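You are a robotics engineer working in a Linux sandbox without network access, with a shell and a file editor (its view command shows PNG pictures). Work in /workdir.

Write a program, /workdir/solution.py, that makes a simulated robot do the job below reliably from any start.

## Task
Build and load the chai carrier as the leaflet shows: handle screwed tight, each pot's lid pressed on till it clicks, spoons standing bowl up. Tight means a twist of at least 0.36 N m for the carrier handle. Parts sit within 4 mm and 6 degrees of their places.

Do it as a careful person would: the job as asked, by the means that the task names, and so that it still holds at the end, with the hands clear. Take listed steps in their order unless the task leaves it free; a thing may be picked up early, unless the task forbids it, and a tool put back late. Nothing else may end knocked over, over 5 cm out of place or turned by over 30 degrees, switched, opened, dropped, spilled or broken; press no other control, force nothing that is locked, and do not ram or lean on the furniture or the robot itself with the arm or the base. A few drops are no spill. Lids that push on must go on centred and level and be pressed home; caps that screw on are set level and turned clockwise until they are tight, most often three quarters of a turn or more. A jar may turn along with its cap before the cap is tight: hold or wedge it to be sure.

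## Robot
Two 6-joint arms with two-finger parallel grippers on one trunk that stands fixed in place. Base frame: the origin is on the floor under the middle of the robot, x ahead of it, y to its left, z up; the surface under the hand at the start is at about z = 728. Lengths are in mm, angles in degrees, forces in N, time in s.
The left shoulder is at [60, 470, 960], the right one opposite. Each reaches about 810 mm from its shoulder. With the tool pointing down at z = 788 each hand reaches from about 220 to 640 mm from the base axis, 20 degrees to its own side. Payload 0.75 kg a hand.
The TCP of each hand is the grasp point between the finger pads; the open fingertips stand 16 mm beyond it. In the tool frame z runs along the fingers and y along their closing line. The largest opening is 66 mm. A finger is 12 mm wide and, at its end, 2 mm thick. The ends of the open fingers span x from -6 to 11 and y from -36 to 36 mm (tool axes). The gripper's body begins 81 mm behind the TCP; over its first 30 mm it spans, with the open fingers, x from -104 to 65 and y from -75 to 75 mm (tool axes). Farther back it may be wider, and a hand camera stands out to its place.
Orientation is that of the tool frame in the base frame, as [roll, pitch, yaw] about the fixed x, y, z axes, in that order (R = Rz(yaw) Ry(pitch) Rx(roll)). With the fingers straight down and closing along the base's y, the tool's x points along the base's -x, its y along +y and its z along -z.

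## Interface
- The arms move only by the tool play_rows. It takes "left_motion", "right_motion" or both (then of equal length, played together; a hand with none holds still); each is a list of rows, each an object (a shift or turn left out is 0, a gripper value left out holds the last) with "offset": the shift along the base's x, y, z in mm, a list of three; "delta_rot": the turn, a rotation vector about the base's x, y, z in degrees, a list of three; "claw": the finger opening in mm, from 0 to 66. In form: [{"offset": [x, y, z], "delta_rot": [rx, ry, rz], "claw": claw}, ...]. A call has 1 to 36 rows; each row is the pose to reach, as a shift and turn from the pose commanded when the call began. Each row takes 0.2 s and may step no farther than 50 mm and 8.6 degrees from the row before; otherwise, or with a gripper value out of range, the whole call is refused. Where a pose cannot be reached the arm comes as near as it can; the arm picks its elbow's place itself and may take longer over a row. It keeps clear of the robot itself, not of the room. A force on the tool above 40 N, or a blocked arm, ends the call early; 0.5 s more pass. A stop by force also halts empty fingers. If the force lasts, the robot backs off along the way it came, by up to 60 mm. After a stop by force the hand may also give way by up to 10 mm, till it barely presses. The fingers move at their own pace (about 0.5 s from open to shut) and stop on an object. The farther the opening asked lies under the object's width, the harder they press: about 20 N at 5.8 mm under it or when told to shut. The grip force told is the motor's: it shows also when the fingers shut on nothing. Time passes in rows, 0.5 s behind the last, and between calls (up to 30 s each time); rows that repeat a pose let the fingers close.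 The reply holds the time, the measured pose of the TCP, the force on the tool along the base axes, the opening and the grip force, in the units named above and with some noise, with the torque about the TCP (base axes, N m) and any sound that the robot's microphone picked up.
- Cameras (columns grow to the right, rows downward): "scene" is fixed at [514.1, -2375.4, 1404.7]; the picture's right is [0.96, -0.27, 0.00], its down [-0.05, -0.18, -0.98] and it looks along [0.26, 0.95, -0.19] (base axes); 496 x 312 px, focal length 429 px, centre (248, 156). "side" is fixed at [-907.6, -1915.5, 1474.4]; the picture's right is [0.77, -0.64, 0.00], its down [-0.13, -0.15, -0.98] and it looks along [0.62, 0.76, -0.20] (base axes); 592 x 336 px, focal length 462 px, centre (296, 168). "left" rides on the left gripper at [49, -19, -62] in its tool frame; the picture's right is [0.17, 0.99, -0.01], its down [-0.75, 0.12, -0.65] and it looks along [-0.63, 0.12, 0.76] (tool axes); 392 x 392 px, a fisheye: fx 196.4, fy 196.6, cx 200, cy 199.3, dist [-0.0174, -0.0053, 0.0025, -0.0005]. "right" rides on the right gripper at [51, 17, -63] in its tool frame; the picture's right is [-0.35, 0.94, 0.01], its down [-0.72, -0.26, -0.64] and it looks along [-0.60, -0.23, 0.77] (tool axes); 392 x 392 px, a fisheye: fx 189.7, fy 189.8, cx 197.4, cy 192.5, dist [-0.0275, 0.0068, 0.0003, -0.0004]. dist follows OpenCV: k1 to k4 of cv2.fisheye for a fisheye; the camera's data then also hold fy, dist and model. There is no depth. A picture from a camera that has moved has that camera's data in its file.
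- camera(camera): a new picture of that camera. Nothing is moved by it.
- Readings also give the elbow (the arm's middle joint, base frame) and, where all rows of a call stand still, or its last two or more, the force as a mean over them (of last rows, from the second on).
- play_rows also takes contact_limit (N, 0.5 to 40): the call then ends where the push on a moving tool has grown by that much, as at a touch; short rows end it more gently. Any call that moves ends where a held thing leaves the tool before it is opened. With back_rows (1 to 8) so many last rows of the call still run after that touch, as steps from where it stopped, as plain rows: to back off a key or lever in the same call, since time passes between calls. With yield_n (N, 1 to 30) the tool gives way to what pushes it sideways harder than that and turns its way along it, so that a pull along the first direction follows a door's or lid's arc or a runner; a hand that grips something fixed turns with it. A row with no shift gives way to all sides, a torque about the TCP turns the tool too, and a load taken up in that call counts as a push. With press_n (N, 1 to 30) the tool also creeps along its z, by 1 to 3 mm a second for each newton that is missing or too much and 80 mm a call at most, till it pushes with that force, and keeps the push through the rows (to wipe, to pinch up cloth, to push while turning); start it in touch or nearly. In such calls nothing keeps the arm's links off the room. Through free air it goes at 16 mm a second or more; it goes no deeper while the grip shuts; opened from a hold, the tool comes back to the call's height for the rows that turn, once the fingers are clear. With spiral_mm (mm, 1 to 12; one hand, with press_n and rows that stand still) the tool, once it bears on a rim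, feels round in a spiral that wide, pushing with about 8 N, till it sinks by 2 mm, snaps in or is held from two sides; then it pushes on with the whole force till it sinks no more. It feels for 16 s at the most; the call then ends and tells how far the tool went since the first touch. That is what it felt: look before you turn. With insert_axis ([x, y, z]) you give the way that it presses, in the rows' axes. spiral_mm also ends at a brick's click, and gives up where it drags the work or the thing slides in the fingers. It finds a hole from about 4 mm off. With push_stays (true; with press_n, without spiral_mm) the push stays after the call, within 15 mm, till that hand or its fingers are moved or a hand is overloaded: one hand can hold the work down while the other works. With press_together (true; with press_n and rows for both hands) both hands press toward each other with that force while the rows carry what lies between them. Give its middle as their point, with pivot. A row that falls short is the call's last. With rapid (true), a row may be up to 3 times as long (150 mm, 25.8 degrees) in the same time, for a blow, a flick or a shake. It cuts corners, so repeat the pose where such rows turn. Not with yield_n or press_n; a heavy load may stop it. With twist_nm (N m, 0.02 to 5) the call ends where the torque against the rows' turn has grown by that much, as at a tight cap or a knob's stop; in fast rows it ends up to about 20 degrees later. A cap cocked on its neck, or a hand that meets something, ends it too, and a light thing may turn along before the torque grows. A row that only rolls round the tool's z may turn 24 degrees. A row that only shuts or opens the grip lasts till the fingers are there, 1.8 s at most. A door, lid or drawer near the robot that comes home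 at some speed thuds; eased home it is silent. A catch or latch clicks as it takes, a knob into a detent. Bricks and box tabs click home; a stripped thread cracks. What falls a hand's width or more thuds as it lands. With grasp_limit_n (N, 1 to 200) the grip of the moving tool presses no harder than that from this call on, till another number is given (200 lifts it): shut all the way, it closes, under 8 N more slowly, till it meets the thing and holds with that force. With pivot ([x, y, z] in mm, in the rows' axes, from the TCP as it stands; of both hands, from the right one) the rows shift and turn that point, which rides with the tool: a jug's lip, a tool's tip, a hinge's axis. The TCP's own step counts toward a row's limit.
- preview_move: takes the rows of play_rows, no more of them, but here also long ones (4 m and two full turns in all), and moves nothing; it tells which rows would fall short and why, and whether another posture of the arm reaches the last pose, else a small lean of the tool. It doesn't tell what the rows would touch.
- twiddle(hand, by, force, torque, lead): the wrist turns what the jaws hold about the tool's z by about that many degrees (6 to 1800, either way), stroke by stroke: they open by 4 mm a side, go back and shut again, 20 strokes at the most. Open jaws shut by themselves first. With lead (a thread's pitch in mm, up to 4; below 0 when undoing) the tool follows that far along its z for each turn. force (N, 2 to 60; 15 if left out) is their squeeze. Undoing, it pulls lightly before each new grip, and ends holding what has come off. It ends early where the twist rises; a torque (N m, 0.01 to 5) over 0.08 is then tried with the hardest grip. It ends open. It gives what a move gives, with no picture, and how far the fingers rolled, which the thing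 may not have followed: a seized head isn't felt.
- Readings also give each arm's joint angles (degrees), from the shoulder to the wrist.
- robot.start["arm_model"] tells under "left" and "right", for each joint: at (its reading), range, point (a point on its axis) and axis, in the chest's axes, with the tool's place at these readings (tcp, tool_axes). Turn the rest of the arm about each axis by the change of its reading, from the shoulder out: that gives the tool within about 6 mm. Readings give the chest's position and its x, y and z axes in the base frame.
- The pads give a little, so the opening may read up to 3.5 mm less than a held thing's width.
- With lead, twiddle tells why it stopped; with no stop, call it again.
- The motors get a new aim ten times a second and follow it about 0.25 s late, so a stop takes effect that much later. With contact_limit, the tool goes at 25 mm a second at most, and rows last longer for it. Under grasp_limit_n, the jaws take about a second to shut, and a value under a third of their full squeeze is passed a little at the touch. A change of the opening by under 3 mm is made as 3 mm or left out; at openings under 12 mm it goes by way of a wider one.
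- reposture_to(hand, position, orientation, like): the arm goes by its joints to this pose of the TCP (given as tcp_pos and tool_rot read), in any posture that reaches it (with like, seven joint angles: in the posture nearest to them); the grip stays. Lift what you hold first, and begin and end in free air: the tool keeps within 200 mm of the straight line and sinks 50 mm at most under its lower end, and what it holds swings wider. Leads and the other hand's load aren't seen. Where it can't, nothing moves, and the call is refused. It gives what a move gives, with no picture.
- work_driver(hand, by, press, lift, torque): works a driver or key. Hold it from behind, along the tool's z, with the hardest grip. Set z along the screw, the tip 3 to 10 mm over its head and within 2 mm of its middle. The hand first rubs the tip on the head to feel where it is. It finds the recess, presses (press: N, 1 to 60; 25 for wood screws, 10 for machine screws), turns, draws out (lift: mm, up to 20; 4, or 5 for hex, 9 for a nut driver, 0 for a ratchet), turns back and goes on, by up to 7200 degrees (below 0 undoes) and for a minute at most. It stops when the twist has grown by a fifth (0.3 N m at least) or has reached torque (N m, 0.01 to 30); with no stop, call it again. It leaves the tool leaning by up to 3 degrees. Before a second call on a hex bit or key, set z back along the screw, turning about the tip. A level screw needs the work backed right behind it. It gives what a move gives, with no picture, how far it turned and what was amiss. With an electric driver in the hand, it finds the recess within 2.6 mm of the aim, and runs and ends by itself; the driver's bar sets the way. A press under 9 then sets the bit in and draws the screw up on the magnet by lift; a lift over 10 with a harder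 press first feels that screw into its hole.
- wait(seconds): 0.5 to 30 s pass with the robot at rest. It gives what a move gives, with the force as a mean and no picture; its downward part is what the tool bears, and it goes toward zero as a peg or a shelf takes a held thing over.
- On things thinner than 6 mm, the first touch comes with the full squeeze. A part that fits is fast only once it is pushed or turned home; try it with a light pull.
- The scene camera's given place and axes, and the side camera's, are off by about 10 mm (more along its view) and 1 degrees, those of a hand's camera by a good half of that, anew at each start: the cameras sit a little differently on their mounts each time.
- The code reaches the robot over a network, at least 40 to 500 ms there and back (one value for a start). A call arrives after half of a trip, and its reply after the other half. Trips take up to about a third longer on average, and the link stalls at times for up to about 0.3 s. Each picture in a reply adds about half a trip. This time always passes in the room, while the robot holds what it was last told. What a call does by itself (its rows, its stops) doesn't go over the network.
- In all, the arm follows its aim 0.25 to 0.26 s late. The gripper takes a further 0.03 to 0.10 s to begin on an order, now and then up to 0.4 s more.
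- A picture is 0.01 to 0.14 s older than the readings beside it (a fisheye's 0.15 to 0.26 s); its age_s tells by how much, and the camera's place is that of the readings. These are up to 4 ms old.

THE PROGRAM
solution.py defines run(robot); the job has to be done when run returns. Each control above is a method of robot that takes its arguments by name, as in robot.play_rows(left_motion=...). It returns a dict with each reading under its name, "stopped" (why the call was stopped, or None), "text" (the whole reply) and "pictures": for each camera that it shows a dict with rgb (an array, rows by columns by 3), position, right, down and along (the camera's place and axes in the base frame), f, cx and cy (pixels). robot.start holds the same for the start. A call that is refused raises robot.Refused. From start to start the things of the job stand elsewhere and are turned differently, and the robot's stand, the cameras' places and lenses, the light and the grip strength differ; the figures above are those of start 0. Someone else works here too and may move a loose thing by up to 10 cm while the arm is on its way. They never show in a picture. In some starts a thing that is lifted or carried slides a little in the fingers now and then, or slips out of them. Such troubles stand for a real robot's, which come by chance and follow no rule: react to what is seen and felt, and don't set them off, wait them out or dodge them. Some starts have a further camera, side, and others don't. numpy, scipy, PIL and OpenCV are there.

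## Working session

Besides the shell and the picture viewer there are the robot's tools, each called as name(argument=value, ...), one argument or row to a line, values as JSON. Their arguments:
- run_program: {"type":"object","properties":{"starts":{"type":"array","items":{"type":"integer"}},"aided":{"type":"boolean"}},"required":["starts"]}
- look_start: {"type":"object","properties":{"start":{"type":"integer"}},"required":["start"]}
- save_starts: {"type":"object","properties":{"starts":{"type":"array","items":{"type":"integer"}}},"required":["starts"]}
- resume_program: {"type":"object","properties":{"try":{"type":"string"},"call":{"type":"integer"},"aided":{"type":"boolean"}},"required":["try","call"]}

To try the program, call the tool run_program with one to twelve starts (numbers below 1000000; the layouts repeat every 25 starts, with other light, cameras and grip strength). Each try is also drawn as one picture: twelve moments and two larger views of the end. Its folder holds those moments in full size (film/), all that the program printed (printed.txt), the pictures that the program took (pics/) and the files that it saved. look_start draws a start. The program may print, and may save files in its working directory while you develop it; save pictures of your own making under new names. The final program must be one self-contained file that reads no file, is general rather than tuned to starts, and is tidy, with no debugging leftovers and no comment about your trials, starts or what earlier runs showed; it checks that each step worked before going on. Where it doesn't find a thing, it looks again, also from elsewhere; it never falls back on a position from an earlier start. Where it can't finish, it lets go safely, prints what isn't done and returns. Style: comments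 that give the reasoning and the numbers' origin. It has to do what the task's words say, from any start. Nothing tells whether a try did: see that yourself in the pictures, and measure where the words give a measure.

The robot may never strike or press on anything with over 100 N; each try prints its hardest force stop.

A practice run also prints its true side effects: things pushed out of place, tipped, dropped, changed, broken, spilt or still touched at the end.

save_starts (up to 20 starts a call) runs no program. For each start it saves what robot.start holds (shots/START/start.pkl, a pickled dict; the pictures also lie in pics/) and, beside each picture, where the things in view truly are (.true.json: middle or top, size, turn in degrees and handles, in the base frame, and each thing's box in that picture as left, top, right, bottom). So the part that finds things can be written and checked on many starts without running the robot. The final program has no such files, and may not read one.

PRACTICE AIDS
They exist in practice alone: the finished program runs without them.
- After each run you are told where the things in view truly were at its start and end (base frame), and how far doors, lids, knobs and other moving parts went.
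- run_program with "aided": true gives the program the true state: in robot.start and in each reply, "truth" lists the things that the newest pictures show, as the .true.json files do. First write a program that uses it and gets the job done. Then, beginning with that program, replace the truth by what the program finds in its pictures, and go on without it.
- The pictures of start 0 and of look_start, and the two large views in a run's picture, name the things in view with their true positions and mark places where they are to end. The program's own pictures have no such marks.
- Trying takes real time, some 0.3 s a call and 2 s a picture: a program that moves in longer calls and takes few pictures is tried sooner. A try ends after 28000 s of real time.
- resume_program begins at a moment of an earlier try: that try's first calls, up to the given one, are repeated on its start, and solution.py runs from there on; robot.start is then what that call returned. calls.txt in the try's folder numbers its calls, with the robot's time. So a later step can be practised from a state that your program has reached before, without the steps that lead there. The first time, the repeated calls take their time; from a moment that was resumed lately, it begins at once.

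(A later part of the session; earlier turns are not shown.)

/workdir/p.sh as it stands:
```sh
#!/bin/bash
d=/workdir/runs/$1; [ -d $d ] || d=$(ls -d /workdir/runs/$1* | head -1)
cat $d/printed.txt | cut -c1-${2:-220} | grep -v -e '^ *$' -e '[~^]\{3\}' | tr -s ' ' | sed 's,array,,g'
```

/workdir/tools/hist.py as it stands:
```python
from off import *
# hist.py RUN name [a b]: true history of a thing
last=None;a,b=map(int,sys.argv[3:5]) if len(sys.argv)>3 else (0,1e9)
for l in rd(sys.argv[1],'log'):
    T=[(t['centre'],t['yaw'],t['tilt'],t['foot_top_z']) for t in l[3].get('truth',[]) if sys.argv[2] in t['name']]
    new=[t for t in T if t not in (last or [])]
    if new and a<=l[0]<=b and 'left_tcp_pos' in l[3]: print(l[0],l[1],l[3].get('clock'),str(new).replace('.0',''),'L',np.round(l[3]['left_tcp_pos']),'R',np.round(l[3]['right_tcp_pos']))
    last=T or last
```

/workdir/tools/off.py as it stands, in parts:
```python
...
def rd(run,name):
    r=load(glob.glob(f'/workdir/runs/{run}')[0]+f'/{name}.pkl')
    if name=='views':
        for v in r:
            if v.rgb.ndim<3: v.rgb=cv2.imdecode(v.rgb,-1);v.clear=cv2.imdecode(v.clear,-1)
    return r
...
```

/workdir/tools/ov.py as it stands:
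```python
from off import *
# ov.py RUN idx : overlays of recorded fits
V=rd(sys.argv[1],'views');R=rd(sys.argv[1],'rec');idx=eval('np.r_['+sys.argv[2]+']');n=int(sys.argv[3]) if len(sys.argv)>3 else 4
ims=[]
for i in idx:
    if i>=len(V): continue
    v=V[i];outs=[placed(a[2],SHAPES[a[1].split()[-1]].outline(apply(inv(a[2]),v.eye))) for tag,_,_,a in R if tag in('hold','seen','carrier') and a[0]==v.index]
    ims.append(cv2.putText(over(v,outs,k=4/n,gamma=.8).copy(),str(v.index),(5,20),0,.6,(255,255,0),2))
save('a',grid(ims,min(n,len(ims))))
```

```bash
cd /workdir && ./p.sh 038_start0 170 | grep -A42 'CHECKPOINT 15' ; cd tools; python3 hist.py 038_start0 'stirring spoon' 775 802
```

```text
[729/121] CHECKPOINT 15 clock 1463.6
[729/121] PLAN spoon right True 1.61 27.67 28.0 [ 2.5 -0. 87. ] [415.3 9.4 741.6]
[733/122] seen spoon 1.62 [ 0.7 -0.2 0. 0.2 0.8 -2.4]
[736/122] at [ 0.5 -0.4 -0.3 0. 0.2 -0.1]
[737/122] width 4.7 [-0. -0.5 0.1 0.1 -0.1 0.3]
[739/123] hold spoon 1.0 65 [-0.5 -0.2 -0.1 0. -1.3 -1.2] 4.6
[742/124] hold spoon 0.84 66 [ 0.1 -0.1 -0. 0. 0.3 0.7] 4.8
[742/124] carrier 0.65 228 [-1.2 0.7 1.2 -0.2 -0.3 -0.1]
[744/124] over [ 0.4 -0.1 4.4]
[745/124] enter 1.0 [-0.6 -0.5 -7.9] [4.9 5.1 4.5]
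[747/124] down True [-0.2 -0.7 -0.7] [(([ 0.8, 58.7]), 15.0, 1)]
[748/124] !!MOVED stirring spoon [418.0, 4.0, 804.0] [415.0, 4.0, 793.0] 5 hands [458, 34]
[750/125] carrier 0.66 198 [ 0.3 0.2 1.3 -0.1 -0.2 0. ]
[750/125] INSPECT spoon 0.53 0.89 0.54 [ 1. -0.9 -4.7] 1.19 [(([ 1.3, 55.7]), 5.0, 5)]
[750/125] CHECKPOINT 16 clock 1513.2
[750/125] PLAN spoon right True 1.03 21.44 21.0 [ 1.2 -0. 87.2] [301.2 25.1 741.8]
[754/126] seen spoon 1.58 [ 0.9 0.4 0.1 -0.3 1.1 -6.3]
[757/126] at [-0.1 1. -1. 0.1 0. 0.2]
[758/126] width 4.5 [-0.6 1.5 -0.6 -0.3 -0. 0.2]
[760/127] hold spoon 1.0 65 [-0.3 -0.4 -0.1 0. -1.1 -1.4] 4.5
[763/128] hold spoon 1.0 65 [-0.1 -0. 0. -0. -0.4 0. ] 4.5
[763/128] carrier 0.83 285 [ 0.2 -1. 1.2 -0.1 0.1 0.3]
[764/128] over [ 0.3 -0.1 3.9]
[765/128] enter 1.0 [ 1.7 1.1 -1.1] [0. 0.7 9. ]
[766/128] enter 1.8 [-0.7 -0.6 -1. ] [ 7.9 18.1 1.7]
[767/128] enter 2.6 [ 1. 1.2 -1.4] [-0.9 1.3 8.9]
[768/128] enter 3.5 [ 0.4 -0.7 -1.9] [ -6.3 -16.1 5.6]
[769/128] enter 4.5 [ 1.4 -2.2 -2.3] [ 7.9 18.5 1.7]
[770/128] enter None [ 3.5 -2. -3.4] [ 8.3 18.5 1.4]
[770/128] down False [ 3.5 -2. 23.6] [(([ 2. , -57.3]), 40.0, 9)]
[773/129] hold spoon 0.82 64 [ 0.1 -0. 0. 0.1 0.1 -3.7] 4.8
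[773/129] carrier 0.82 271 [ 0. -0. 1.1 -0.1 0.1 -0. ]
[775/129] over [-0.3 0.3 3.5]
[776/129] enter 1.0 [ 0.5 0.6 -3.6] [2.6 5.4 8.6]
[777/129] enter 1.8 [-0.3 0.1 -3.5] [ 7.5 17.7 2.9]
[778/129] enter 2.6 [ 1.8 -0.5 -4.4] [ -3.4 -11.3 6.6]
[779/129] down False [ 4.1 0.3 21.9] [(([ -1. , -57.7]), 39.0, 15)]
[782/130] hold spoon 0.91 64 [ 0.5 0.1 0.1 0.1 1.4 -3.2] 5.0
[782/130] carrier 0.85 268 [ 0.1 -0.2 0.9 -0.1 0.1 -0. ]
[784/130] over [-0.2 -0.3 2.7]
[785/130] enter 1.0 [ 0.3 0.3 -5.3] [2.3 3.8 3.5]
[786/130] down False [ 2.6 1.6 20.8] [(([ -3.1, -57. ]), 39.0, 17)]
[789/131] hold spoon 0.82 54 [ 0.3 -0.1 -0. 0. 0.7 0.2] 4.8
775 play_rows 1572.5 [([299, 22, 837], -176, 9, [775, 898])] L [ 363.  402. 1014.] R [304.  18. 862.]
776 play_rows 1574.6 [([300, 22, 830], -176, 9, [768, 891])] L [ 363.  402. 1014.] R [305.  18. 854.]
777 play_rows 1578.1 [([299, 22, 829], -176, 10, [768, 891])] L [ 363.  402. 1014.] R [304.  18. 855.]
778 play_rows 1581.5 [([300, 21, 829], -175, 13, [768, 890])] L [ 363.  402. 1014.] R [306.  17. 854.]
779 play_rows 1583.3 [([303, 22, 828], -173, 15, [767, 890])] L [ 363.  402. 1014.] R [308.  18. 853.]
780 play_rows 1585.0 [([298, 21, 848], -172, 17, [787, 909])] L [ 363.  402. 1014.] R [304.  17. 872.]
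781 play_rows 1586.8 [([297, 21, 856], -172, 17, [795, 917])] L [ 363.  402. 1014.] R [303.  17. 880.]
783 play_rows 1589.0 [([300, 22, 838], -174, 16, [777, 899])] L [ 363.  402. 1014.] R [306.  18. 862.]
784 play_rows 1590.4 [([301, 22, 837], -175, 15, [776, 898])] L [ 363.  402. 1014.] R [306.  17. 861.]
785 play_rows 1592.3 [([302, 23, 828], -175, 15, [767, 889])] L [ 363.  402. 1014.] R [307.  18. 853.]
786 play_rows 1594.1 [([304, 24, 828], -173, 17, [767, 889])] L [ 363.  402. 1014.] R [309.  19. 852.]
787 play_rows 1595.8 [([297, 23, 847], -174, 18, [786, 908])] L [ 363.  402. 1014.] R [303.  18. 871.]
788 play_rows 1597.6 [([296, 22, 854], -174, 18, [793, 915])] L [ 363.  402. 1014.] R [302.  17. 878.]
790 play_rows 1599.8 [([297, 23, 839], -174, 18, [778, 900])] L [ 363.  402. 1014.] R [303.  18. 864.]
791 play_rows 1601.1 [([298, 23, 837], -174, 17, [776, 898])] L [ 363.  402. 1014.] R [303.  18. 862.]
792 play_rows 1602.4 [([297, 23, 839], -174, 17, [778, 900])] L [ 363.  402. 1014.] R [302.  18. 863.]
794 play_rows 1605.2 [([296, 22, 839], -174, 17, [778, 900])] L [ 363.  402. 1014.] R [302.  17. 863.]
795 play_rows 1607.3 [([297, 23, 828], -174, 17, [767, 889])] L [ 363.  402. 1014.] R [302.  18. 852.]
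796 play_rows 1609.0 [([296, 23, 817], -174, 17, [756, 878])] L [ 363.  402. 1014.] R [302.  18. 841.]
797 play_rows 1610.7 [([295, 24, 808], -174, 18, [747, 869])] L [ 363.  402. 1014.] R [301.  19. 832.]
798 play_rows 1612.1 [([287, 18, 772], -107, 88, [766, 779])] L [ 363.  402. 1014.] R [302.  19. 832.]
```

```bash
cd /workdir/tools; python3 hist.py 038_start0 'stirring spoon' 757 773 | cut -c1-75; python3 hist.py 038_start0 'ring plate' 300 800 | tail -3; python3 ov.py 038_start0 126,127,128,130 2;  ../p.sh 038_start0 170 | grep -A12 '^.789/131. hold'
```

```text
758 play_rows 1534.3 [([302, -306, 794], 160, 1, [734, 855])] L [ 363.  402
759 play_rows 1536.4 [([302, -306, 844], 160, 1, [784, 904])] L [ 363.  402
761 play_rows 1542.4 [([301, 20, 901], 177, 1, [841, 962])] L [ 363.  402. 
762 play_rows 1544.3 [([300, 22, 853], 177, 2, [793, 913])] L [ 363.  402. 
764 play_rows 1546.5 [([301, 21, 835], 177, 2, [774, 895])] L [ 363.  402. 
765 play_rows 1548.7 [([302, 22, 830], 180, 3, [769, 891])] L [ 363.  402. 
766 play_rows 1552.0 [([300, 20, 830], -177, 2, [770, 891])] L [ 363.  402.
767 play_rows 1555.3 [([302, 22, 830], -175, 3, [769, 891])] L [ 363.  402.
768 play_rows 1558.7 [([301, 20, 830], -174, 4, [769, 891])] L [ 363.  402.
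769 play_rows 1562.0 [([302, 19, 830], -175, 5, [769, 891])] L [ 363.  402.
770 play_rows 1565.5 [([303, 19, 830], -173, 9, [768, 891])] L [ 363.  402.
771 play_rows 1567.2 [([299, 21, 846], -173, 9, [785, 908])] L [ 363.  402.
772 play_rows 1569.0 [([299, 20, 855], -173, 9, [794, 917])] L [ 363.  402.
366 play_rows 727.1 [([361, 12, 769], 82, 0, [767, 771])] L [359.  12. 903.] R [ 344. -119.  771.]
368 play_rows 729.8 [([360, 13, 769], 82, 0, [767, 771])] L [360.  12. 904.] R [ 343. -119.  770.]
369 play_rows 731.2 [([360, 13, 769], 82, 0, [767, 770])] L [360.  11. 903.] R [ 343. -118.  770.]
[789/131] hold spoon 0.82 54 [ 0.3 -0.1 -0. 0. 0.7 0.2] 4.8
[789/131] carrier 0.82 252 [-0. 0.2 1.1 -0.1 0.1 -0. ]
[794/131] over [-1. -0.2 4.3]
[795/131] enter 1.0 [-0.5 0.2 -6.4] [1.4 3.6 4.8]
[797/131] down True [-1.8 1.2 0.7] [(([ -1.8, -65.9]), 19.0, 18)]
[798/131] !!MOVED stirring spoon [295.0, 24.0, 808.0] [287.0, 18.0, 772.0] 88 hands [461, 62]
[800/132] carrier 0.82 249 [-0.1 0. 1.2 -0.2 0.1 0. ]
[800/132] INSPECT spoon 0.77 0.72 0.51 [ 1.3 -0.4 -0.2] 0.25 [(([ 5.2, -73. ]), 38.0, 88)]
[800/132] CHECKPOINT 17 clock 1614.2
[800/132] PLAN rest left True 2.16 0.03 0.0 [-89. 26.5 19. ] [536. 302.4 726.5]
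[805/133] seen rest 1.97 [ 0. -0. -0.6 0. 0. -0.1]
[807/133] at [-0.8 -0.7 -0.7 0.3 -0.1 0.2]
[808/133] width 11.0 [-0.1 0.3 0. 0.1 0.1 0.2]
```

View /workdir/view/a.png

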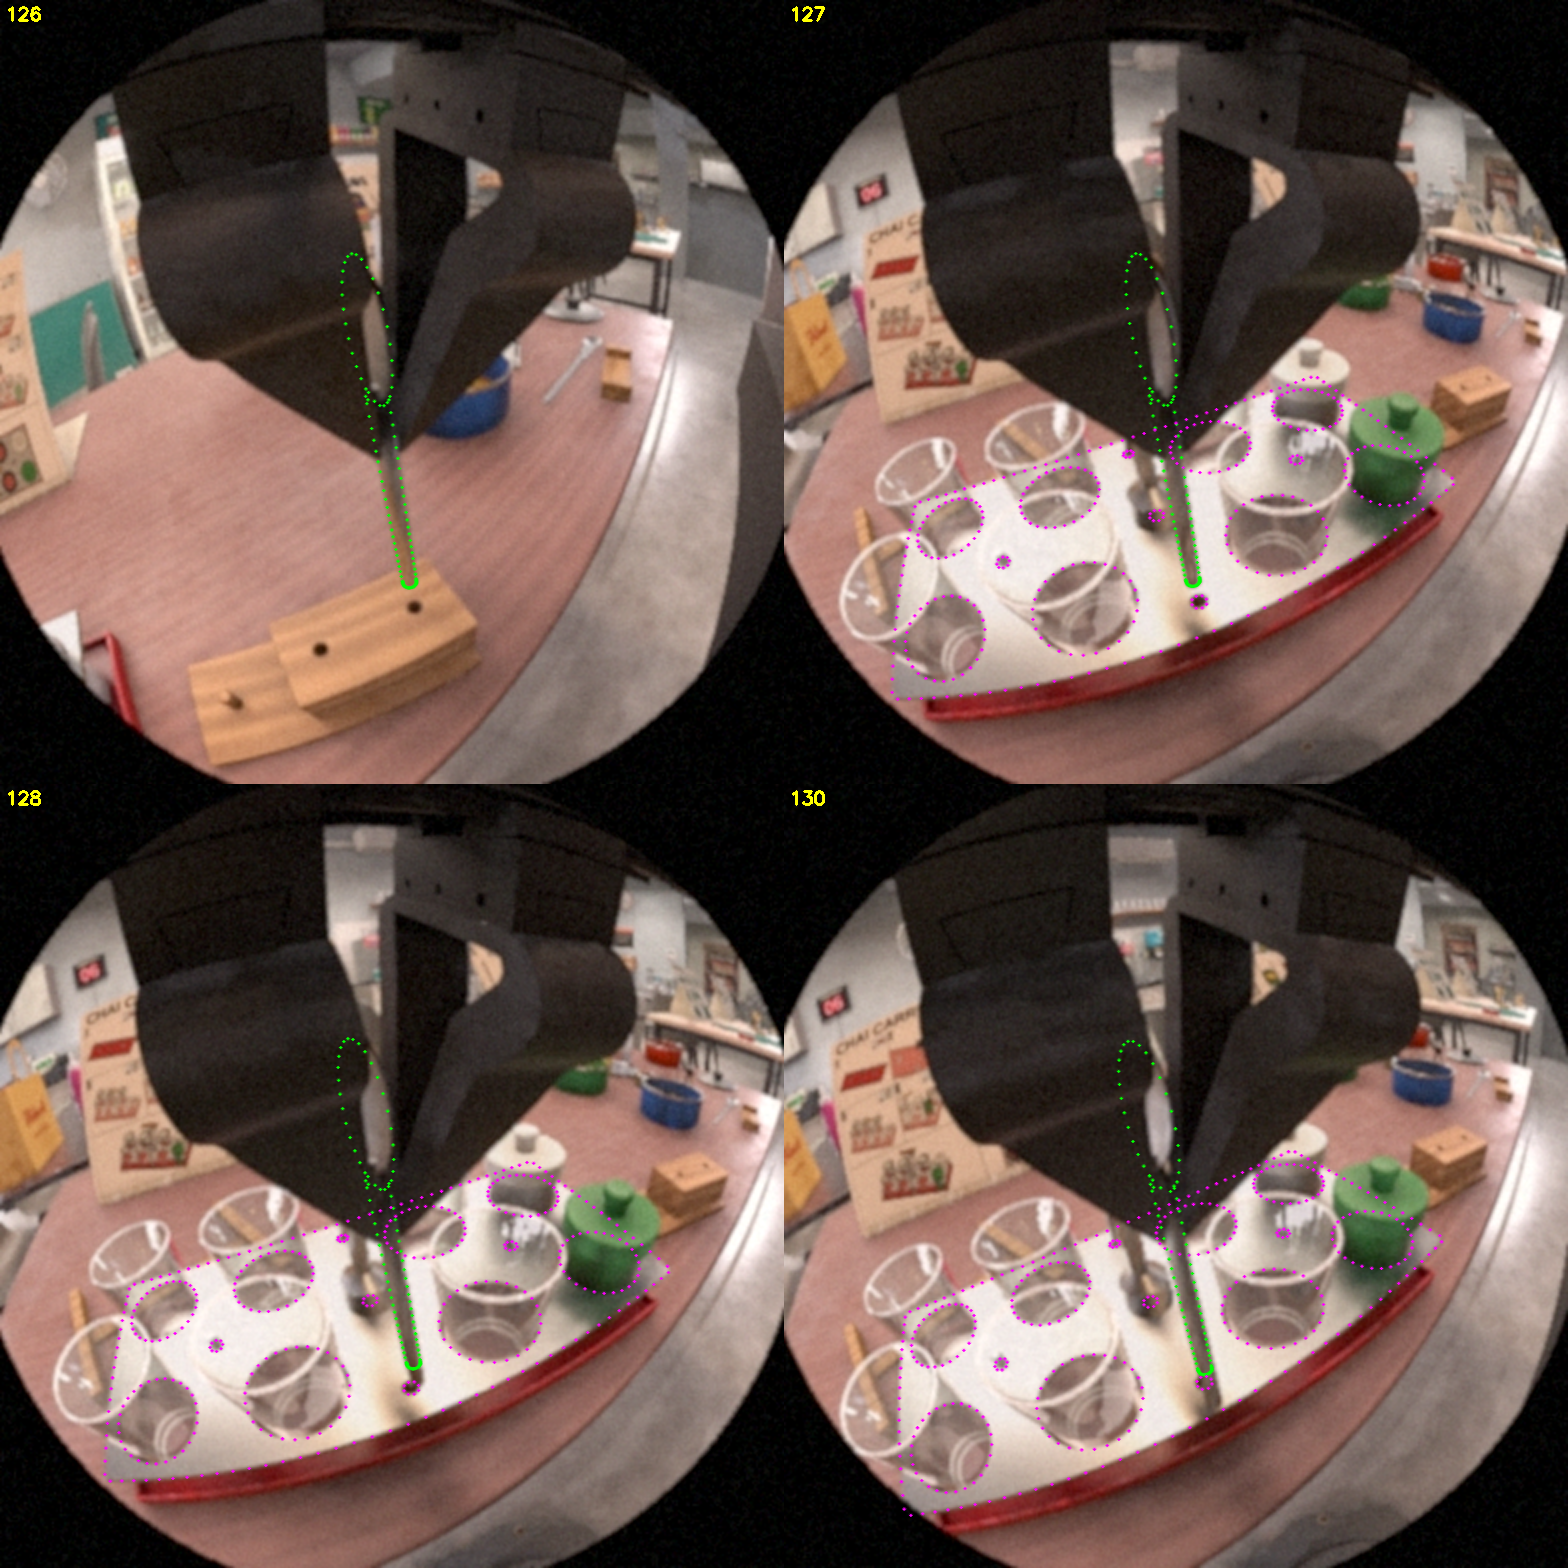

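```bash
cd /workdir && cat > tools/st.py <<'E'
import sys,glob,re
# st.py runglob kind : compact entry statistics
for d in sorted(glob.glob('/workdir/runs/'+sys.argv[1]+'*')):
    out=[];cur=None
    for l in open(d+'/printed.txt'):
        l=re.sub(r'\s+',' ',l.replace('array','')).strip();w=l.split(' ',1)[-1]
        if w.startswith('PLAN'):
            cur=sys.argv[2] in w[:18] and 'True' in w
            if cur: out.append('\n  '+l.split(' ')[0]+w[4:].split('[')[0])
        elif cur and w.startswith('over'): out.append(' |'+w[4:])
        elif cur and w.startswith(('enter','press')): out.append(' '+w.split(']')[0].split()[-1])
        elif cur and w.startswith('down'): out.append(' '+w[5]+w.split(']',1)[1].replace('(','').replace(')','').replace('[','').replace(']',''))
        elif cur and w.startswith('INSPECT'): out.append(' I'+w.split('[')[0].split(sys.argv[2])[-1])
    if out: print(d.split('/')[-1],''.join(out))
E
python3 tools/st.py '03[3-8]' spoon; python3 tools/st.py '03[3-8]' lid
```

```text
034_start1 
  [651/0] spoon right True 1.73 13.27 14.0 
035_start1 
  [651/0] spoon right True 1.87 20.24 21.0 
036_start1 
  [651/0] spoon right True 1.48 20.24 21.0  | [ 0.3 -0.4 4.5] -8.3 T -1., 58., 11.0, 0 I 0.86 1.4 0.57 
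  [671/4] spoon right True 1.0 21.21 21.0  | [0.3 0.7 3.8] -7.6 T  -1., -58., 12.0, 0 I 1.5 1.49 0.55 
037_start2 
  [845/158] spoon right True 1.12 21.47 21.0  | [-0.3 -0.4 2.3] -8.4 T  I 0.92 1.26 0.57 
  [868/162] spoon left True 1.83 35.06 35.0  | [0.7 0.5 3.1] -7.3 T  2.8, -59.9, 5.0, 4 I 1.45 1.48 0.4 
038_start0 
  [729/121] spoon right True 1.61 27.67 28.0  | [ 0.4 -0.1 4.4] -7.9 T  0.8, 58.7, 15.0, 1 I 0.53 0.89 0.54 
  [750/125] spoon right True 1.03 21.44 21.0  | [ 0.3 -0.1 3.9] -1.1 -1. -1.4 -1.9 -2.3 -3.4 F  2. , -57.3, 40.0, 9 | [-0.3 0.3 3.5] -3.6 -3.5 -4.4 F  -1. , -57.7, 39.0, 15 | [-0.2 -0.3 2.7] -5.3 F  -3.1, -57. , 39.0, 17 | [-1. -0.2 4.3] -6.4 T  -1.8, -65.9, 19.0, 18 I 0.77 0.72 0.51 
038_start3 
  [762/128] spoon right True 1.56 28.36 28.0  | [0.1 0.5 3.7] -8.2 T -0. , 58.1, 15.0, 1 I 1.43 1.23 0.59 
  [783/132] spoon right True 0.96 15.21 14.0  | [0.5 0.3 2.6] -7.9 T  -0. , -57.1, 14.0, 2 I 1.19 1.59 0.54 
038_start4 
  [705/114] spoon right True 2.25 34.98 35.0  | [-2. -1.3 2.2] -8.9 T  2., 57., 16.0, 1 I 1.09 1.42 0.58 
  [729/118] spoon right True 1.37 22.37 21.0  | [-0.5 0.2 3.2] -5.1 T  1.9, -58.3, 16.0, 1 I 0.48 1.1 0.58 
038_start5 
  [649/105] spoon left True 2.04 42.09 42.0  | [-1.9 -0.3 5.1] -7.1 T  0.8, 58.7, 14.0, 1 I 0.57 1.22 0.59 
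  [676/109] spoon left True 3.6 49.58 49.0  | [ 0.4 -0.3 3.7] -6.9 T  -2. , -57.8, 15.0, 2 I 0.72 0.91 0.55 
038_start9 
  [903/155] spoon right True 1.64 28.43 28.0  | [-0.4 1.6 4.7] -8.9 T  2. , 57.4, 14.0, 1 I 1.21 1.58 0.55 
  [927/159] spoon right True 1.27 22.51 21.0  | [-0.4 -0.1 3.4] -7.5 T  2.2, -59. , 14.0, 0 I 1.63 1.39 0.56 
037_start2 
  [778/146] white lid left True 0.75 0.0 0.0  | [-0.2 0.4 12.2] 1. -0.5 T  I 1.38 1.46 0.96 
  [820/154] green lid left True 0.73 0.0 0.0  | [ 0.5 -0. 11.4] 0.7 -0.5 T  I 1.48 1.64 0.96 
038_start0 
  [645/106] white lid right True 1.26 21.04 21.0  | [ 0.3 0.3 12.6] 7.2 6.9 6. 5.6 F 125.4, 41.9, 68.0, 7 | [ 0.2 -0.1 11.9] 8.7 8.4 8.2 8.1 F 126., 45., 71.0, 5 | [-0.4 -0.3 10.9] 7.5 0.6 -0.2 T 126.4, 42. , 66.0, 0 I 1.61 1.61 1.0 
  [691/112] green lid right True 0.59 0.02 0.0 
  [707/117] green lid right True 0.67 0.02 0.0  | [ 0.1 -0.1 11.3] 1.7 -0. -0.5 -1.4 T 127.9, -40.6, 66.0, 0 I 1.32 1.41 0.93 
038_start3 
  [620/106] white lid right True 0.88 14.04 14.0  | [ 0.3 0.8 13. ] 7.5 7.3 6.4 5.9 5.4 F 125. , 41.6, 71.0, 5 | [-0.3 0.1 10.9] 6.9 6.5 6.3 5.8 4.7 3.9 F 125.9, 42.6, 65.0, 10 | [-0.2 -0.1 12.5] 4. 3.6 3.5 3.2 2.9 F 124.7, 46.6, 62.0, 17 | [ 0.4 -0. 12.2] 5.5 4.8 4.4 3.9 4.1 3.8 F 125. , 41.6, 64.0, 12 | [ 0.6 -0.9 12.2] 6.8 6.4 5.1 5. F 123.7, 46.5, 64.0, 13 | [-0. 0.4 11.7] 3.9 3.8 3.8 3.7 F 125.9, 42.6, 63.0, 13
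  [720/120] white lid right True 0.64 0.03 0.0  | [ 0. -0.4 12.6] 0.8 0.1 -0.7 T 128.2, 37.8, 66.0, 0 I 1.38 1.41 0.99 
  [742/124] green lid right True 0.64 0.02 0.0  | [-0.1 0.1 12.5] -0.4 -0.7 -2. T 128.3, -41.3, 66.0, 0 I 1.45 1.47 0.95 
038_start4 
  [663/106] white lid right True 2.71 42.04 42.0  | [ 0.4 0. 11.8] 7.2 1. -0.5 T 128. , 39.2, 66.0, 1 I 0.67 0.82 1.0 
  [685/110] green lid right True 0.6 0.02 0.0  | [-0.2 0.4 11.4] 0.1 -1.1 T 129.5, -40.1, 66.0, 0 I 1.57 1.65 0.98 
038_start5 
  [605/97] white lid right True 1.7 21.0 21.0  | [-1. 0.9 11.7] 7.4 -0.2 T 126.8, 39. , 66.0, 1 I 1.38 1.41 1.0 
  [626/101] green lid right True 1.0 13.98 14.0  | [ 0.8 -0. 14.1] 0.7 -0.5 -1.3 T 125.6, -38.9, 66.0, 0 I 1.42 1.56 1.0 
038_start9 
  [658/105] white lid right True 0.58 0.03 0.0  | [-0.1 -0.4 11.6] 1.6 -0. T 127.8, 42.3, 66.0, 0 I 1.02 1.02 0.98 
  [681/109] green lid right True 0.57 0.03 0.0  | [ 0.2 -0.2 11. ] 7.3 6.1 5.5 4.2 3.4 F 116., -29., 84.0, 6 | [ 8.7 14.2 46.8] 34.2 26.5 18.6 11.1 6.8 1.3 F 122.5, -34.5, 77.0, 3 | [ 9.6 14.4 46.9] 35.4 26.5 17.8 10.5 9.3 8.7 F 123.4, -33.4, 78.0, 1 | [ 9. 14.9 47.6] 35.4 27.1 19.3 12.3 8.4 8.3 F 119.7, -37.7, 80.0, 1 | [ 9. 12.7 46.7] 34.9 26.6 19.4 12.2 8.7 8.5 F 117.4, -33.9, 81.0, 1 | [10.6 14.6 48.5] 35. 27.7 19.9 12.3 6.4 2.9 F 122.6, -35.5, 79.0, 1
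  [802/123] green lid right True 1.09 13.99 14.0 
  [880/151] green lid right True 1.22 14.0 14.0  | [ 0.5 -0.2 11.5] 1.3 -0. -0.8 T 128.9, -38.9, 66.0, 0 I 1.77 1.77 0.97 
```

```bash
cd /workdir/tools; ../p.sh 038_start3 170 | grep -A16 '^.620/106. PLAN'; python3 hist.py 038_start3 'white pot lid' 624 645 | cut -c1-140;  python3 hist.py 038_start3 'white sugar pot' 560 645 | cut -c1-70 | tail -3; python3 hist.py 038_start3 'ring plate' 300 645 | cut -c1-70 | tail -1; python3 ov.py 038_start3 106,107,108,122 2
```

```text
[620/106] PLAN white lid right True 0.88 14.04 14.0 [ 0.8 0.3 31.4] [ 408.2 -102.7 799.4]
[623/107] seen white lid 1.45 [ 0.4 -0.4 0.1 -0. 0. -0. ]
[625/107] at [ 0.2 -0.3 0.2 -0.1 0.1 0.1]
[626/107] width 14.9 [-2.5 -0.5 0.3 -0. -0.6 0. ]
[628/108] hold white lid 0.81 76 [-1.9 -0.3 0.5 0. -0. -0. ] 14.9
[630/109] hold white lid 0.82 76 [-0.2 -0.2 0.1 0. 0. -0. ] 14.9
[630/109] carrier 0.8 107 [-0.8 0.6 0.6 0. -0. 0.1]
[635/109] over [ 0.3 0.8 13. ]
[636/109] press 5 [2.1 2.3 7.5] [-4.7 -7.4 12. ] [-26. -11. 5.]
[637/109] press 10 [2.1 2.3 7.3] [-1.3 -0.9 19.7] [-50. 19. -10.]
[638/109] press 15 [2.2 2.2 6.4] [ 1.4 0. 25.5] [-31. 13. -12.]
[639/109] press 20 [2.4 2. 5.9] [ 0.3 -2. 29.9] [-9. 0. 2.]
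[640/109] press 25 [2.5 1.9 5.4] [ 1.3 -0.4 37.2] [-43. 6. 2.]
[641/109] down False [2. 1.9 5.6] [(([125. , 41.6]), 71.0, 5)]
[644/110] hold white lid 0.71 74 [ 0.3 -0.2 -1.9 0. 0. -0. ] 14.9
[644/110] carrier 0.77 119 [ 0.2 -0.3 0.8 0.1 -0. 0. ]
[645/110] over [-0.3 0.1 10.9]
626 play_rows 997.8 [([648, -297, 747], -80, 0, [734, 761])] L [ 365.  411. 1010.] R [ 649. -295.  766.]
627 play_rows 999.2 [([647, -297, 772], -80, 0, [759, 786])] L [ 365.  411. 1010.] R [ 648. -295.  791.]
629 play_rows 1003.6 [([414, -103, 835], -93, 0, [821, 848])] L [ 365.  411. 1010.] R [ 414. -101.  852.]
631 play_rows 1004.8 [([414, -102, 825], -93, 0, [812, 839])] L [ 365.  411. 1010.] R [414. -99. 843.]
632 play_rows 1006.1 [([413, -102, 823], -93, 0, [810, 837])] L [ 365.  411. 1010.] R [ 414. -100.  841.]
633 play_rows 1007.1 [([412, -103, 823], -93, 1, [809, 837])] L [ 365.  411. 1010.] R [ 413. -101.  841.]
634 play_rows 1008.1 [([412, -101, 826], -93, 0, [812, 839])] L [ 364.  411. 1010.] R [413. -98. 844.]
635 play_rows 1009.1 [([413, -101, 826], -93, 0, [812, 840])] L [ 364.  411. 1010.] R [414. -99. 844.]
636 play_rows 1011.3 [([415, -100, 821], -94, 2, [806, 836])] L [ 364.  411. 1010.] R [416. -98. 838.]
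638 play_rows 1013.2 [([415, -100, 821], -94, 3, [805, 836])] L [ 364.  411. 1010.] R [416. -98. 837.]
639 play_rows 1014.2 [([415, -100, 820], -94, 4, [804, 837])] L [ 364.  411. 1010.] R [416. -98. 837.]
640 play_rows 1015.2 [([415, -100, 820], -94, 5, [804, 837])] L [ 364.  411. 1010.] R [416. -98. 836.]
641 play_rows 1016.4 [([415, -101, 820], -94, 5, [804, 837])] L [ 364.  411. 1010.] R [416. -98. 836.]
642 play_rows 1017.8 [([413, -102, 839], -96, 5, [823, 856])] L [ 364.  411. 1010.] R [ 415. -100.  855.]
643 play_rows 1019.2 [([414, -101, 839], -96, 5, [822, 855])] L [ 364.  411. 1010.] R [415. -99. 855.]
645 play_rows 1020.6 [([413, -102, 824], -96, 5, [808, 841])] L [ 364.  411. 1010.] R [ 414. -100.  840.]
580 play_rows 921.5 [([412, -104, 787], 103, 0, [752, 822])] L [ 363. 
581 play_rows 923.1 [([412, -104, 773], 103, 0, [738, 808])] L [ 363. 
641 play_rows 1016.4 [([412, -104, 773], 102, 0, [738, 808])] L [ 364.
370 play_rows 585.5 [([380, 27, 774], 87, 0, [772, 775])] L [379.  22.
```

View /workdir/view/a.png

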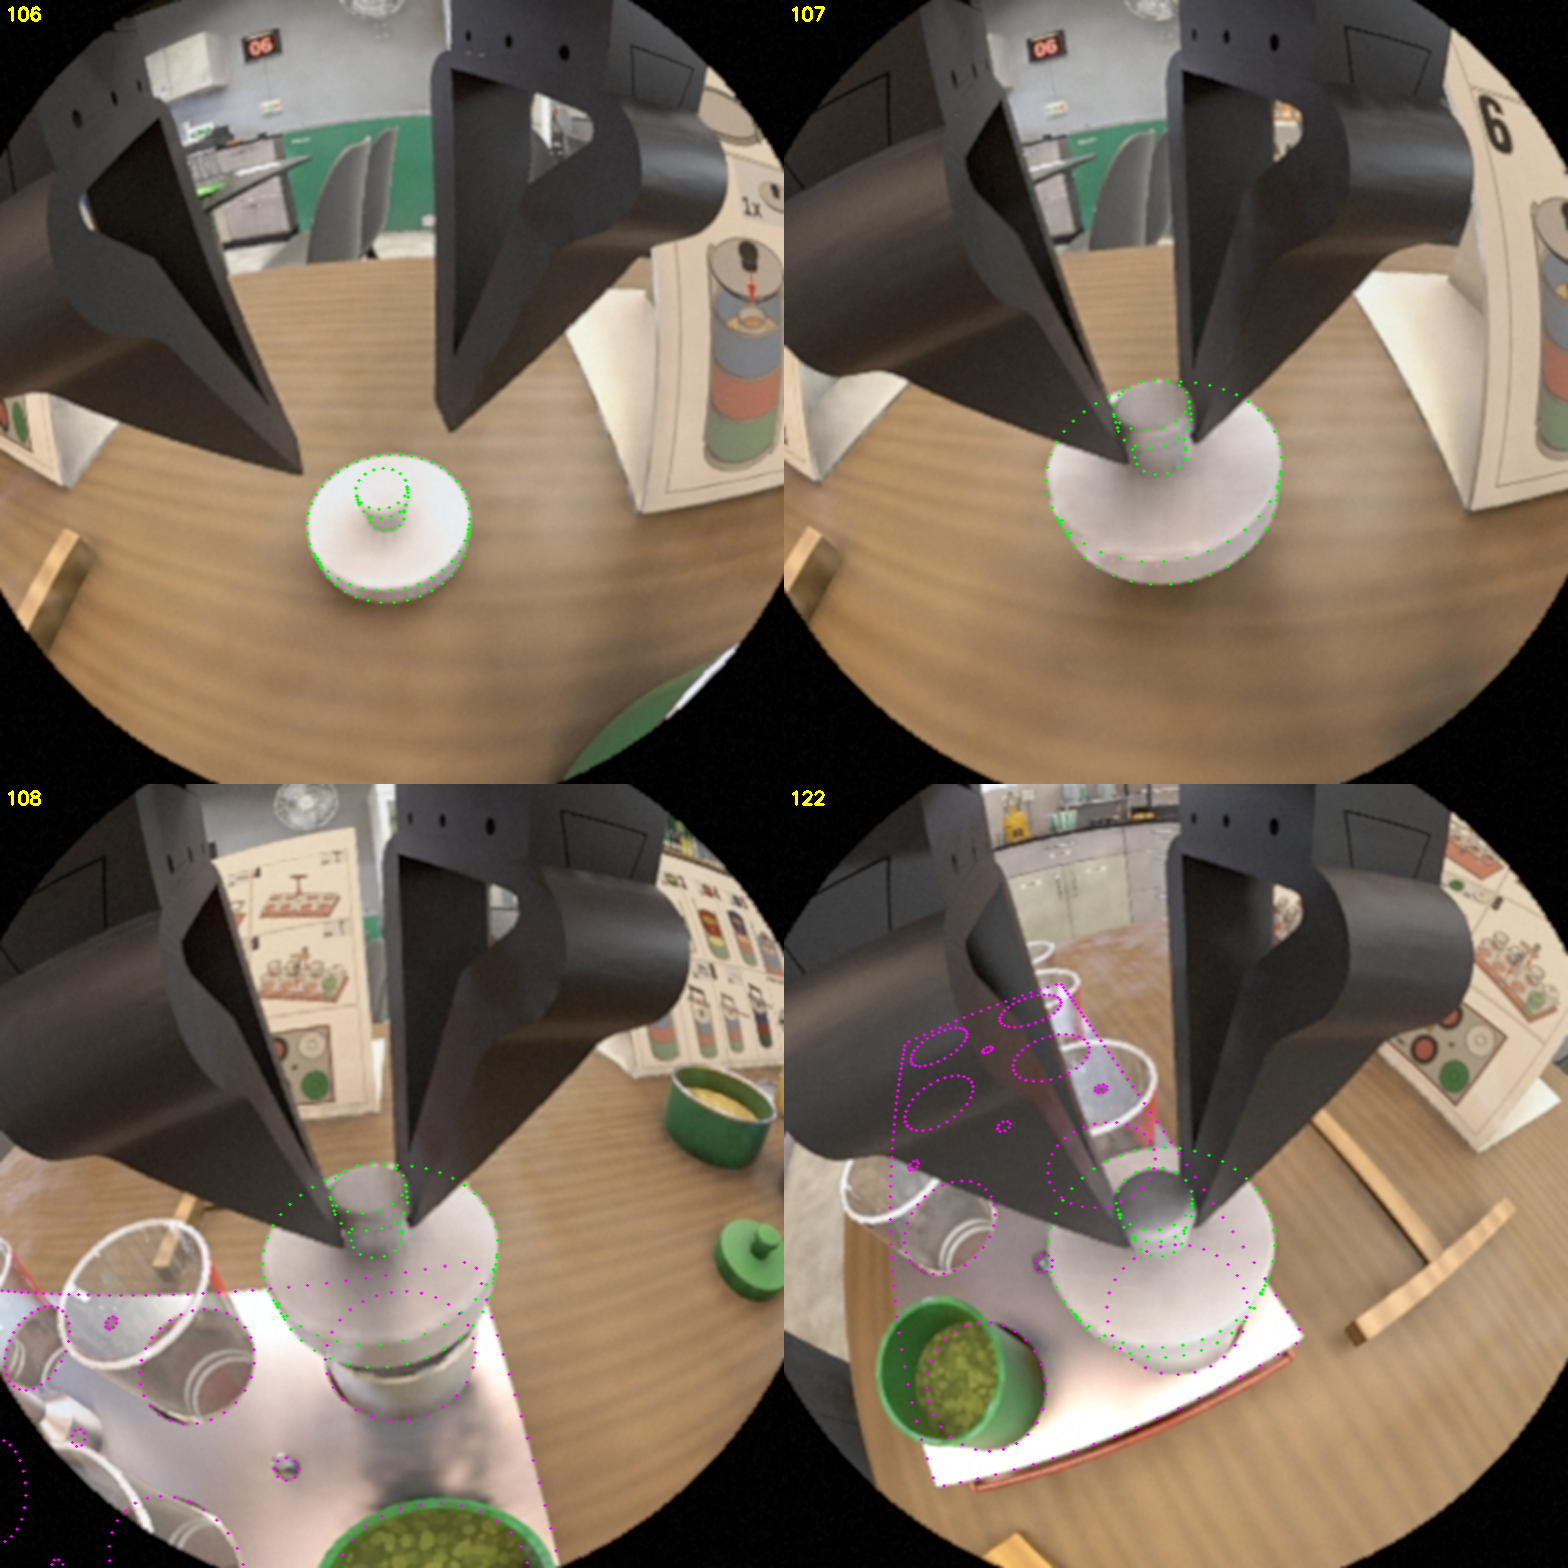

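```bash
cd /workdir; for s in 0 3 4 5 9; do ./p.sh 038_start$s 170 | grep -e 'INSPECT.* pot' -e 'INSPECT.* lid' | sed 's/INSPECT//; s/[][()]//g'; done; for s in 0 3 4 5 9; do ./p.sh 038_start$s 170 | grep -e 'INSPECT glass' | sed 's/INSPECT//; s/[][()]//g'; done
```

```text
618/102  white pot 2.02 2.13 0.73 -0.8 1.5 -1.3 1.23 128.9, 38.3, 5.0, 0
645/106  green pot 1.73 2.02 0.69  0.1 -0.3 -3.1 1.39 128. , -41.6, 5.0, 0
691/112  white lid 1.61 1.61 1.0  1.2 -0.2 -0.7 0.6 127.5, 41.1, 66.0, 0
729/121  green lid 1.32 1.41 0.93  0.3 0.1 -2.2 2.27 127.9, -40.6, 66.0, 0
584/97  white pot 1.57 1.87 0.72  0.1 -1.7 -2.9 4.9 128.1, 38.8, 5.0, 0
620/106  green pot 1.8 2.0 0.7  1. -2.4 -4.1 7.45 128.3, -41.3, 5.0, 0
742/124  white lid 1.38 1.41 0.99 -1.7 -0.7 -0.4 1.48 128.2, 37.8, 66.0, 0
762/128  green lid 1.45 1.47 0.95 -1.1 -0. -1.9 1.46 128.3, -41.3, 66.0, 0
616/98  white pot 1.59 1.76 0.71  0.3 1.1 -1.4 0.87 131.1, 40. , 5.0, 0
663/106  green pot 1.39 1.83 0.71  1.5 -1.6 -2.6 4.83 130.5, -40.2, 5.0, 0
685/110  white lid 0.67 0.82 1.0  1.8 -0.9 0.3 1.29 129.1, 40.1, 66.0, 0
705/114  green lid 1.57 1.65 0.98  1. -0.6 -1.3 1.36 129.5, -40.1, 66.0, 0
578/93  white pot 2.03 2.34 0.72  1. 1.9 -1.7 1.27 127.8, 39.2, 5.0, 0
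605/97  green pot 1.49 2.07 0.72  2.5 2.4 -2.2 0.31 126.8, -39.7, 5.0, 0
626/101  white lid 1.38 1.41 1.0 -0.5 -0.4 0.4 0.87 127.9, 38.2, 66.0, 0
649/105  green lid 1.42 1.56 1.0  1.8 0.6 -1.  1.39 126.8, -39.7, 66.0, 0
633/101  white pot 2.1 2.01 0.71 -0.7 1. -0.6 0.67 129.9, 41.5, 5.0, 0
658/105  green pot 1.31 1.93 0.7  0.4 0.8 -3.  3.63 128., -40., 5.0, 0
681/109  white lid 1.02 1.02 0.98 0.4 0.5 1.  0.71 127.9, 41.3, 66.0, 0
903/155  green lid 1.77 1.77 0.97  0.5 0.8 -1.5 1.58 127.9, -39. , 66.0, 0
407/65  glass 2.19 2.22 0.57 -0.9 -0.5 -0.2 0.87 50. , 39.3, 5.0, 0
430/69  glass 1.76 1.95 0.63  0.3 -0.7 -0.3 0.11  51.1, -40.3, 5.0, 0
456/73  glass 2.22 2.23 0.64 -0.2 -0.2 -0.  0.32 -49.8, 38.4, 5.0, 0
487/77  glass 1.52 1.78 0.75 1.7 0.1 0.9 0.32 -50. , -39.3, 5.0, 0
510/81  glass 1.97 2.05 0.64  0.9 -0.6 0.  0.78 -126.9, 40.7, 5.0, 0
573/94  glass 2.02 2.03 0.75  0.9 -0.9 0.9 0.41 -127.7, -40.2, 5.0, 0
405/69  glass 1.78 1.78 0.75  0.7 -1.1 0.4 0.49 49.9, 40.7, 5.0, 0
432/73  glass 2.01 2.08 0.65 -0.2 -0.5 0.3 0.42  49.2, -40.5, 5.0, 0
456/77  glass 1.14 1.26 0.75 -0. 0.7 2.5 0.59 -52.1, 38.3, 5.0, 0
487/81  glass 1.89 1.89 0.75 -1.1 0.1 1.  0.48 -50.9, -41.7, 5.0, 0
514/85  glass 1.84 1.98 0.7  0.9 -0.8 -0.  0.52 -129.2, 39.3, 5.0, 0
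546/89  glass 1.57 2.25 0.64  2. -0.5 0.1 1.03 -129.1, -38.8, 5.0, 0
426/70  glass 2.1 2.25 0.61  0.1 0.5 -0.1 0.93 50.9, 39.5, 5.0, 0
456/74  glass 1.74 1.81 0.75  0.1 -1.8 0.3 0.34  52.3, -40.7, 5.0, 0
490/78  glass 1.3 1.42 0.75  0.4 -0.6 0.6 0.92 -48.4, 39.5, 5.0, 0
523/82  glass 1.55 1.56 0.75 -1.4 0.4 0.5 0.48 -50. , -41.6, 5.0, 0
543/86  glass 1.96 2.0 0.69  0.5 0.3 -0.1 0.78 -127.5, 40. , 5.0, 0
573/90  glass 2.01 1.89 0.55 -0.2 -0.8 -0.2 0.36 -127.1, -40.2, 5.0, 0
431/69  glass 1.74 1.91 0.6  0.7 -0.8 -0.1 0.96 49.9, 40.3, 5.0, 0
456/73  glass 0.96 1.61 0.66  1. -1.8 0.  0.16  50. , -39.4, 5.0, 0
482/77  glass 2.06 2.08 0.66 1.2 0.1 0.  0.58 -51.1, 40.3, 5.0, 0
511/81  glass 1.76 2.03 0.65  2.2 -0.5 0.2 0.49 -51.1, -38.5, 5.0, 0
532/85  glass 2.36 2.46 0.7 -0.2 0.5 0.2 0.79 -129.7, 39.3, 5.0, 0
556/89  glass 1.97 2.16 0.62  0.7 -0.6 -0.2 0.8 -129.6, -40.4, 5.0, 0
444/73  glass 2.13 2.35 0.63 -1.3 0.6 -0.1 0.91 50.7, 40.6, 5.0, 0
470/77  glass 2.25 2.3 0.75 0.4 0.1 0.6 0.68  50.6, -38.7, 5.0, 0
504/81  glass 1.37 1.38 0.75 -0. 0.6 0.3 0.61 -50.7, 40.7, 5.0, 0
530/85  glass 1.9 1.81 0.75 -1. -0.5 0.3 0.85 -48.7, -40.4, 5.0, 0
560/89  glass 1.74 1.79 0.63  0.3 -0.3 -0.5 1.08 -128., 40., 5.0, 0
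584/93  glass 2.25 2.34 0.78 0.5 0. 0.9 1.19 -128.1, -38.3, 5.0, 0
```

```bash
cd /workdir/tools; ../p.sh 038_start9 170 | grep -A22 '^.681/109. PLAN'; python3 hist.py 038_start9 'green pot lid' 690 712 | cut -c1-140;  python3 hist.py 038_start9 'green fennel pot' 640 800 | cut -c1-70 | tail -5;  python3 ov.py 038_start9 111,112,117,118 4
```

```text
[681/109] PLAN green lid right True 0.57 0.03 0.0 [ 1.3 2.2 31. ] [ 318.4 -117. 789.2]
[684/110] seen green lid 1.71 [ 0.2 -0. -0. 0. 0. 0. ]
[686/110] at [-0.5 0.2 -0.6 -0. -0.3 0.2]
[687/110] width 14.8 [-0.4 0.2 -0.6 -0. -0.3 0.2]
[689/111] hold green lid 0.91 70 [ 0.5 0.1 -1.2 -0. -0. 0. ] 14.8
[691/112] hold green lid 0.88 70 [-0.2 0. 0.5 0. -0. 0. ] 14.8
[691/112] carrier 0.9 105 [-0. -0.2 0.9 0.1 0. -0.1]
[693/112] over [ 0.2 -0.2 11. ]
[694/112] press 5 [2.5 2.5 7.3] [-0.3 -0.9 15.2] [-25. 50. 0.]
[695/112] press 10 [3. 2.8 6.1] [ 1.3 -0.4 20. ] [-12. 53. 0.]
[696/112] press 15 [3.8 2.6 5.5] [ 2.1 2.8 27.9] [-14. 54. -2.]
[697/112] press 20 [3.6 2.9 4.2] [ 1. 1.9 31.5] [-23. 63. 7.]
[698/112] press 25 [3.3 2.7 3.4] [ 4.5 5.5 36.9] [-18. 77. 2.]
[699/112] down False [11.4 12.4 20.4] [(([116., -29.]), 84.0, 6)]
[702/113] hold green lid 0.87 70 [-1.5 0. -1.3 -0.3 9.6 0. ] 14.8
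[702/113] carrier 0.89 146 [ 0.1 0. 1.1 0. -0. 0.1]
[707/113] over [ 8.7 14.2 46.8]
[709/113] press 5 [10.8 14.9 34.2] [-0.9 -0.4 3.1] [ 3. -1. 0.]
[710/113] press 10 [ 8.8 11.3 26.5] [1.3 1.8 4.1] [14. -5. -2.]
[711/113] press 15 [ 5.5 7. 18.6] [0.1 2.4 4.2] [ 4. -15. 2.]
[712/113] press 20 [ 2.1 1.8 11.1] [2.3 1.9 4.5] [-6. 12. -4.]
[713/113] press 25 [ 0.1 -0.5 6.8] [0.7 2.4 6.8] [ 14. -11. 0.]
[714/113] press None [-1.9 -3.2 1.3] [3.1 6. 8. ] [ 0. 6. -4.]
690 play_rows 1268.0 [([320, -116, 824], 96, 0, [810, 837])] L [ 365.  408. 1012.] R [ 322. -115.  841.]
692 play_rows 1269.7 [([320, -118, 814], 96, 0, [800, 827])] L [ 365.  408. 1012.] R [ 322. -116.  831.]
693 play_rows 1270.9 [([321, -117, 813], 96, 0, [800, 827])] L [ 365.  408. 1012.] R [ 323. -116.  831.]
694 play_rows 1273.0 [([323, -115, 810], 96, 2, [795, 825])] L [ 365.  408. 1012.] R [ 326. -113.  827.]
695 play_rows 1274.2 [([323, -115, 809], 97, 5, [793, 825])] L [ 365.  408. 1012.] R [ 326. -113.  826.]
696 play_rows 1275.4 [([324, -115, 809], 97, 6, [793, 825])] L [ 365.  408. 1012.] R [ 327. -113.  826.]
697 play_rows 1276.6 [([324, -115, 808], 96, 9, [790, 826])] L [ 365.  408. 1012.] R [ 327. -112.  824.]
698 play_rows 1277.8 [([323, -115, 808], 96, 10, [788, 827])] L [ 365.  408. 1012.] R [ 326. -113.  824.]
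699 play_rows 1279.5 [([332, -105, 825], 96, 6, [807, 842])] L [ 365.  408. 1012.] R [ 335. -103.  840.]
700 play_rows 1281.1 [([335, -97, 868], 96, 3, [853, 884])] L [ 365.  408. 1012.] R [336. -96. 884.]
701 play_rows 1282.9 [([333, -100, 866], 96, 4, [850, 883])] L [ 365.  408. 1012.] R [335. -98. 882.]
703 play_rows 1285.6 [([336, -93, 856], 96, 6, [839, 874])] L [ 365.  408. 1012.] R [337. -94. 872.]
704 play_rows 1287.5 [([336, -98, 854], 96, 6, [837, 871])] L [ 365.  408. 1012.] R [337. -99. 870.]
705 play_rows 1289.3 [([334, -100, 852], 96, 5, [835, 869])] L [ 365.  408. 1012.] R [ 335. -100.  868.]
706 play_rows 1291.1 [([333, -100, 851], 96, 5, [834, 868])] L [ 365.  408. 1012.] R [ 334. -101.  867.]
707 play_rows 1292.9 [([330, -102, 850], 96, 5, [833, 866])] L [ 365.  408. 1012.] R [ 332. -102.  865.]
708 play_rows 1297.7 [([334, -100, 841], 96, 6, [823, 858])] L [ 365.  408. 1012.] R [ 334. -100.  856.]
709 play_rows 1298.8 [([333, -101, 837], 96, 5, [820, 854])] L [ 365.  408. 1012.] R [ 334. -102.  852.]
710 play_rows 1300.0 [([331, -105, 829], 97, 4, [813, 846])] L [ 365.  408. 1012.] R [ 332. -105.  845.]
711 play_rows 1301.2 [([327, -109, 821], 97, 3, [806, 837])] L [ 365.  408. 1012.] R [ 328. -110.  837.]
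712 play_rows 1302.4 [([324, -115, 814], 97, 2, [799, 829])] L [ 365.  408. 1012.] R [ 325. -115.  829.]
762 play_rows 1382.4 [([320, -119, 763], -164, 0, [727, 798])] L [ 365
763 play_rows 1383.6 [([320, -119, 763], -164, 0, [728, 798])] L [ 365
777 play_rows 1407.1 [([320, -119, 763], -164, 1, [727, 799])] L [ 365
778 play_rows 1408.3 [([319, -119, 764], -164, 4, [727, 801])] L [ 365
779 play_rows 1409.5 [([321, -116, 763], -165, 0, [728, 798])] L [ 365
```

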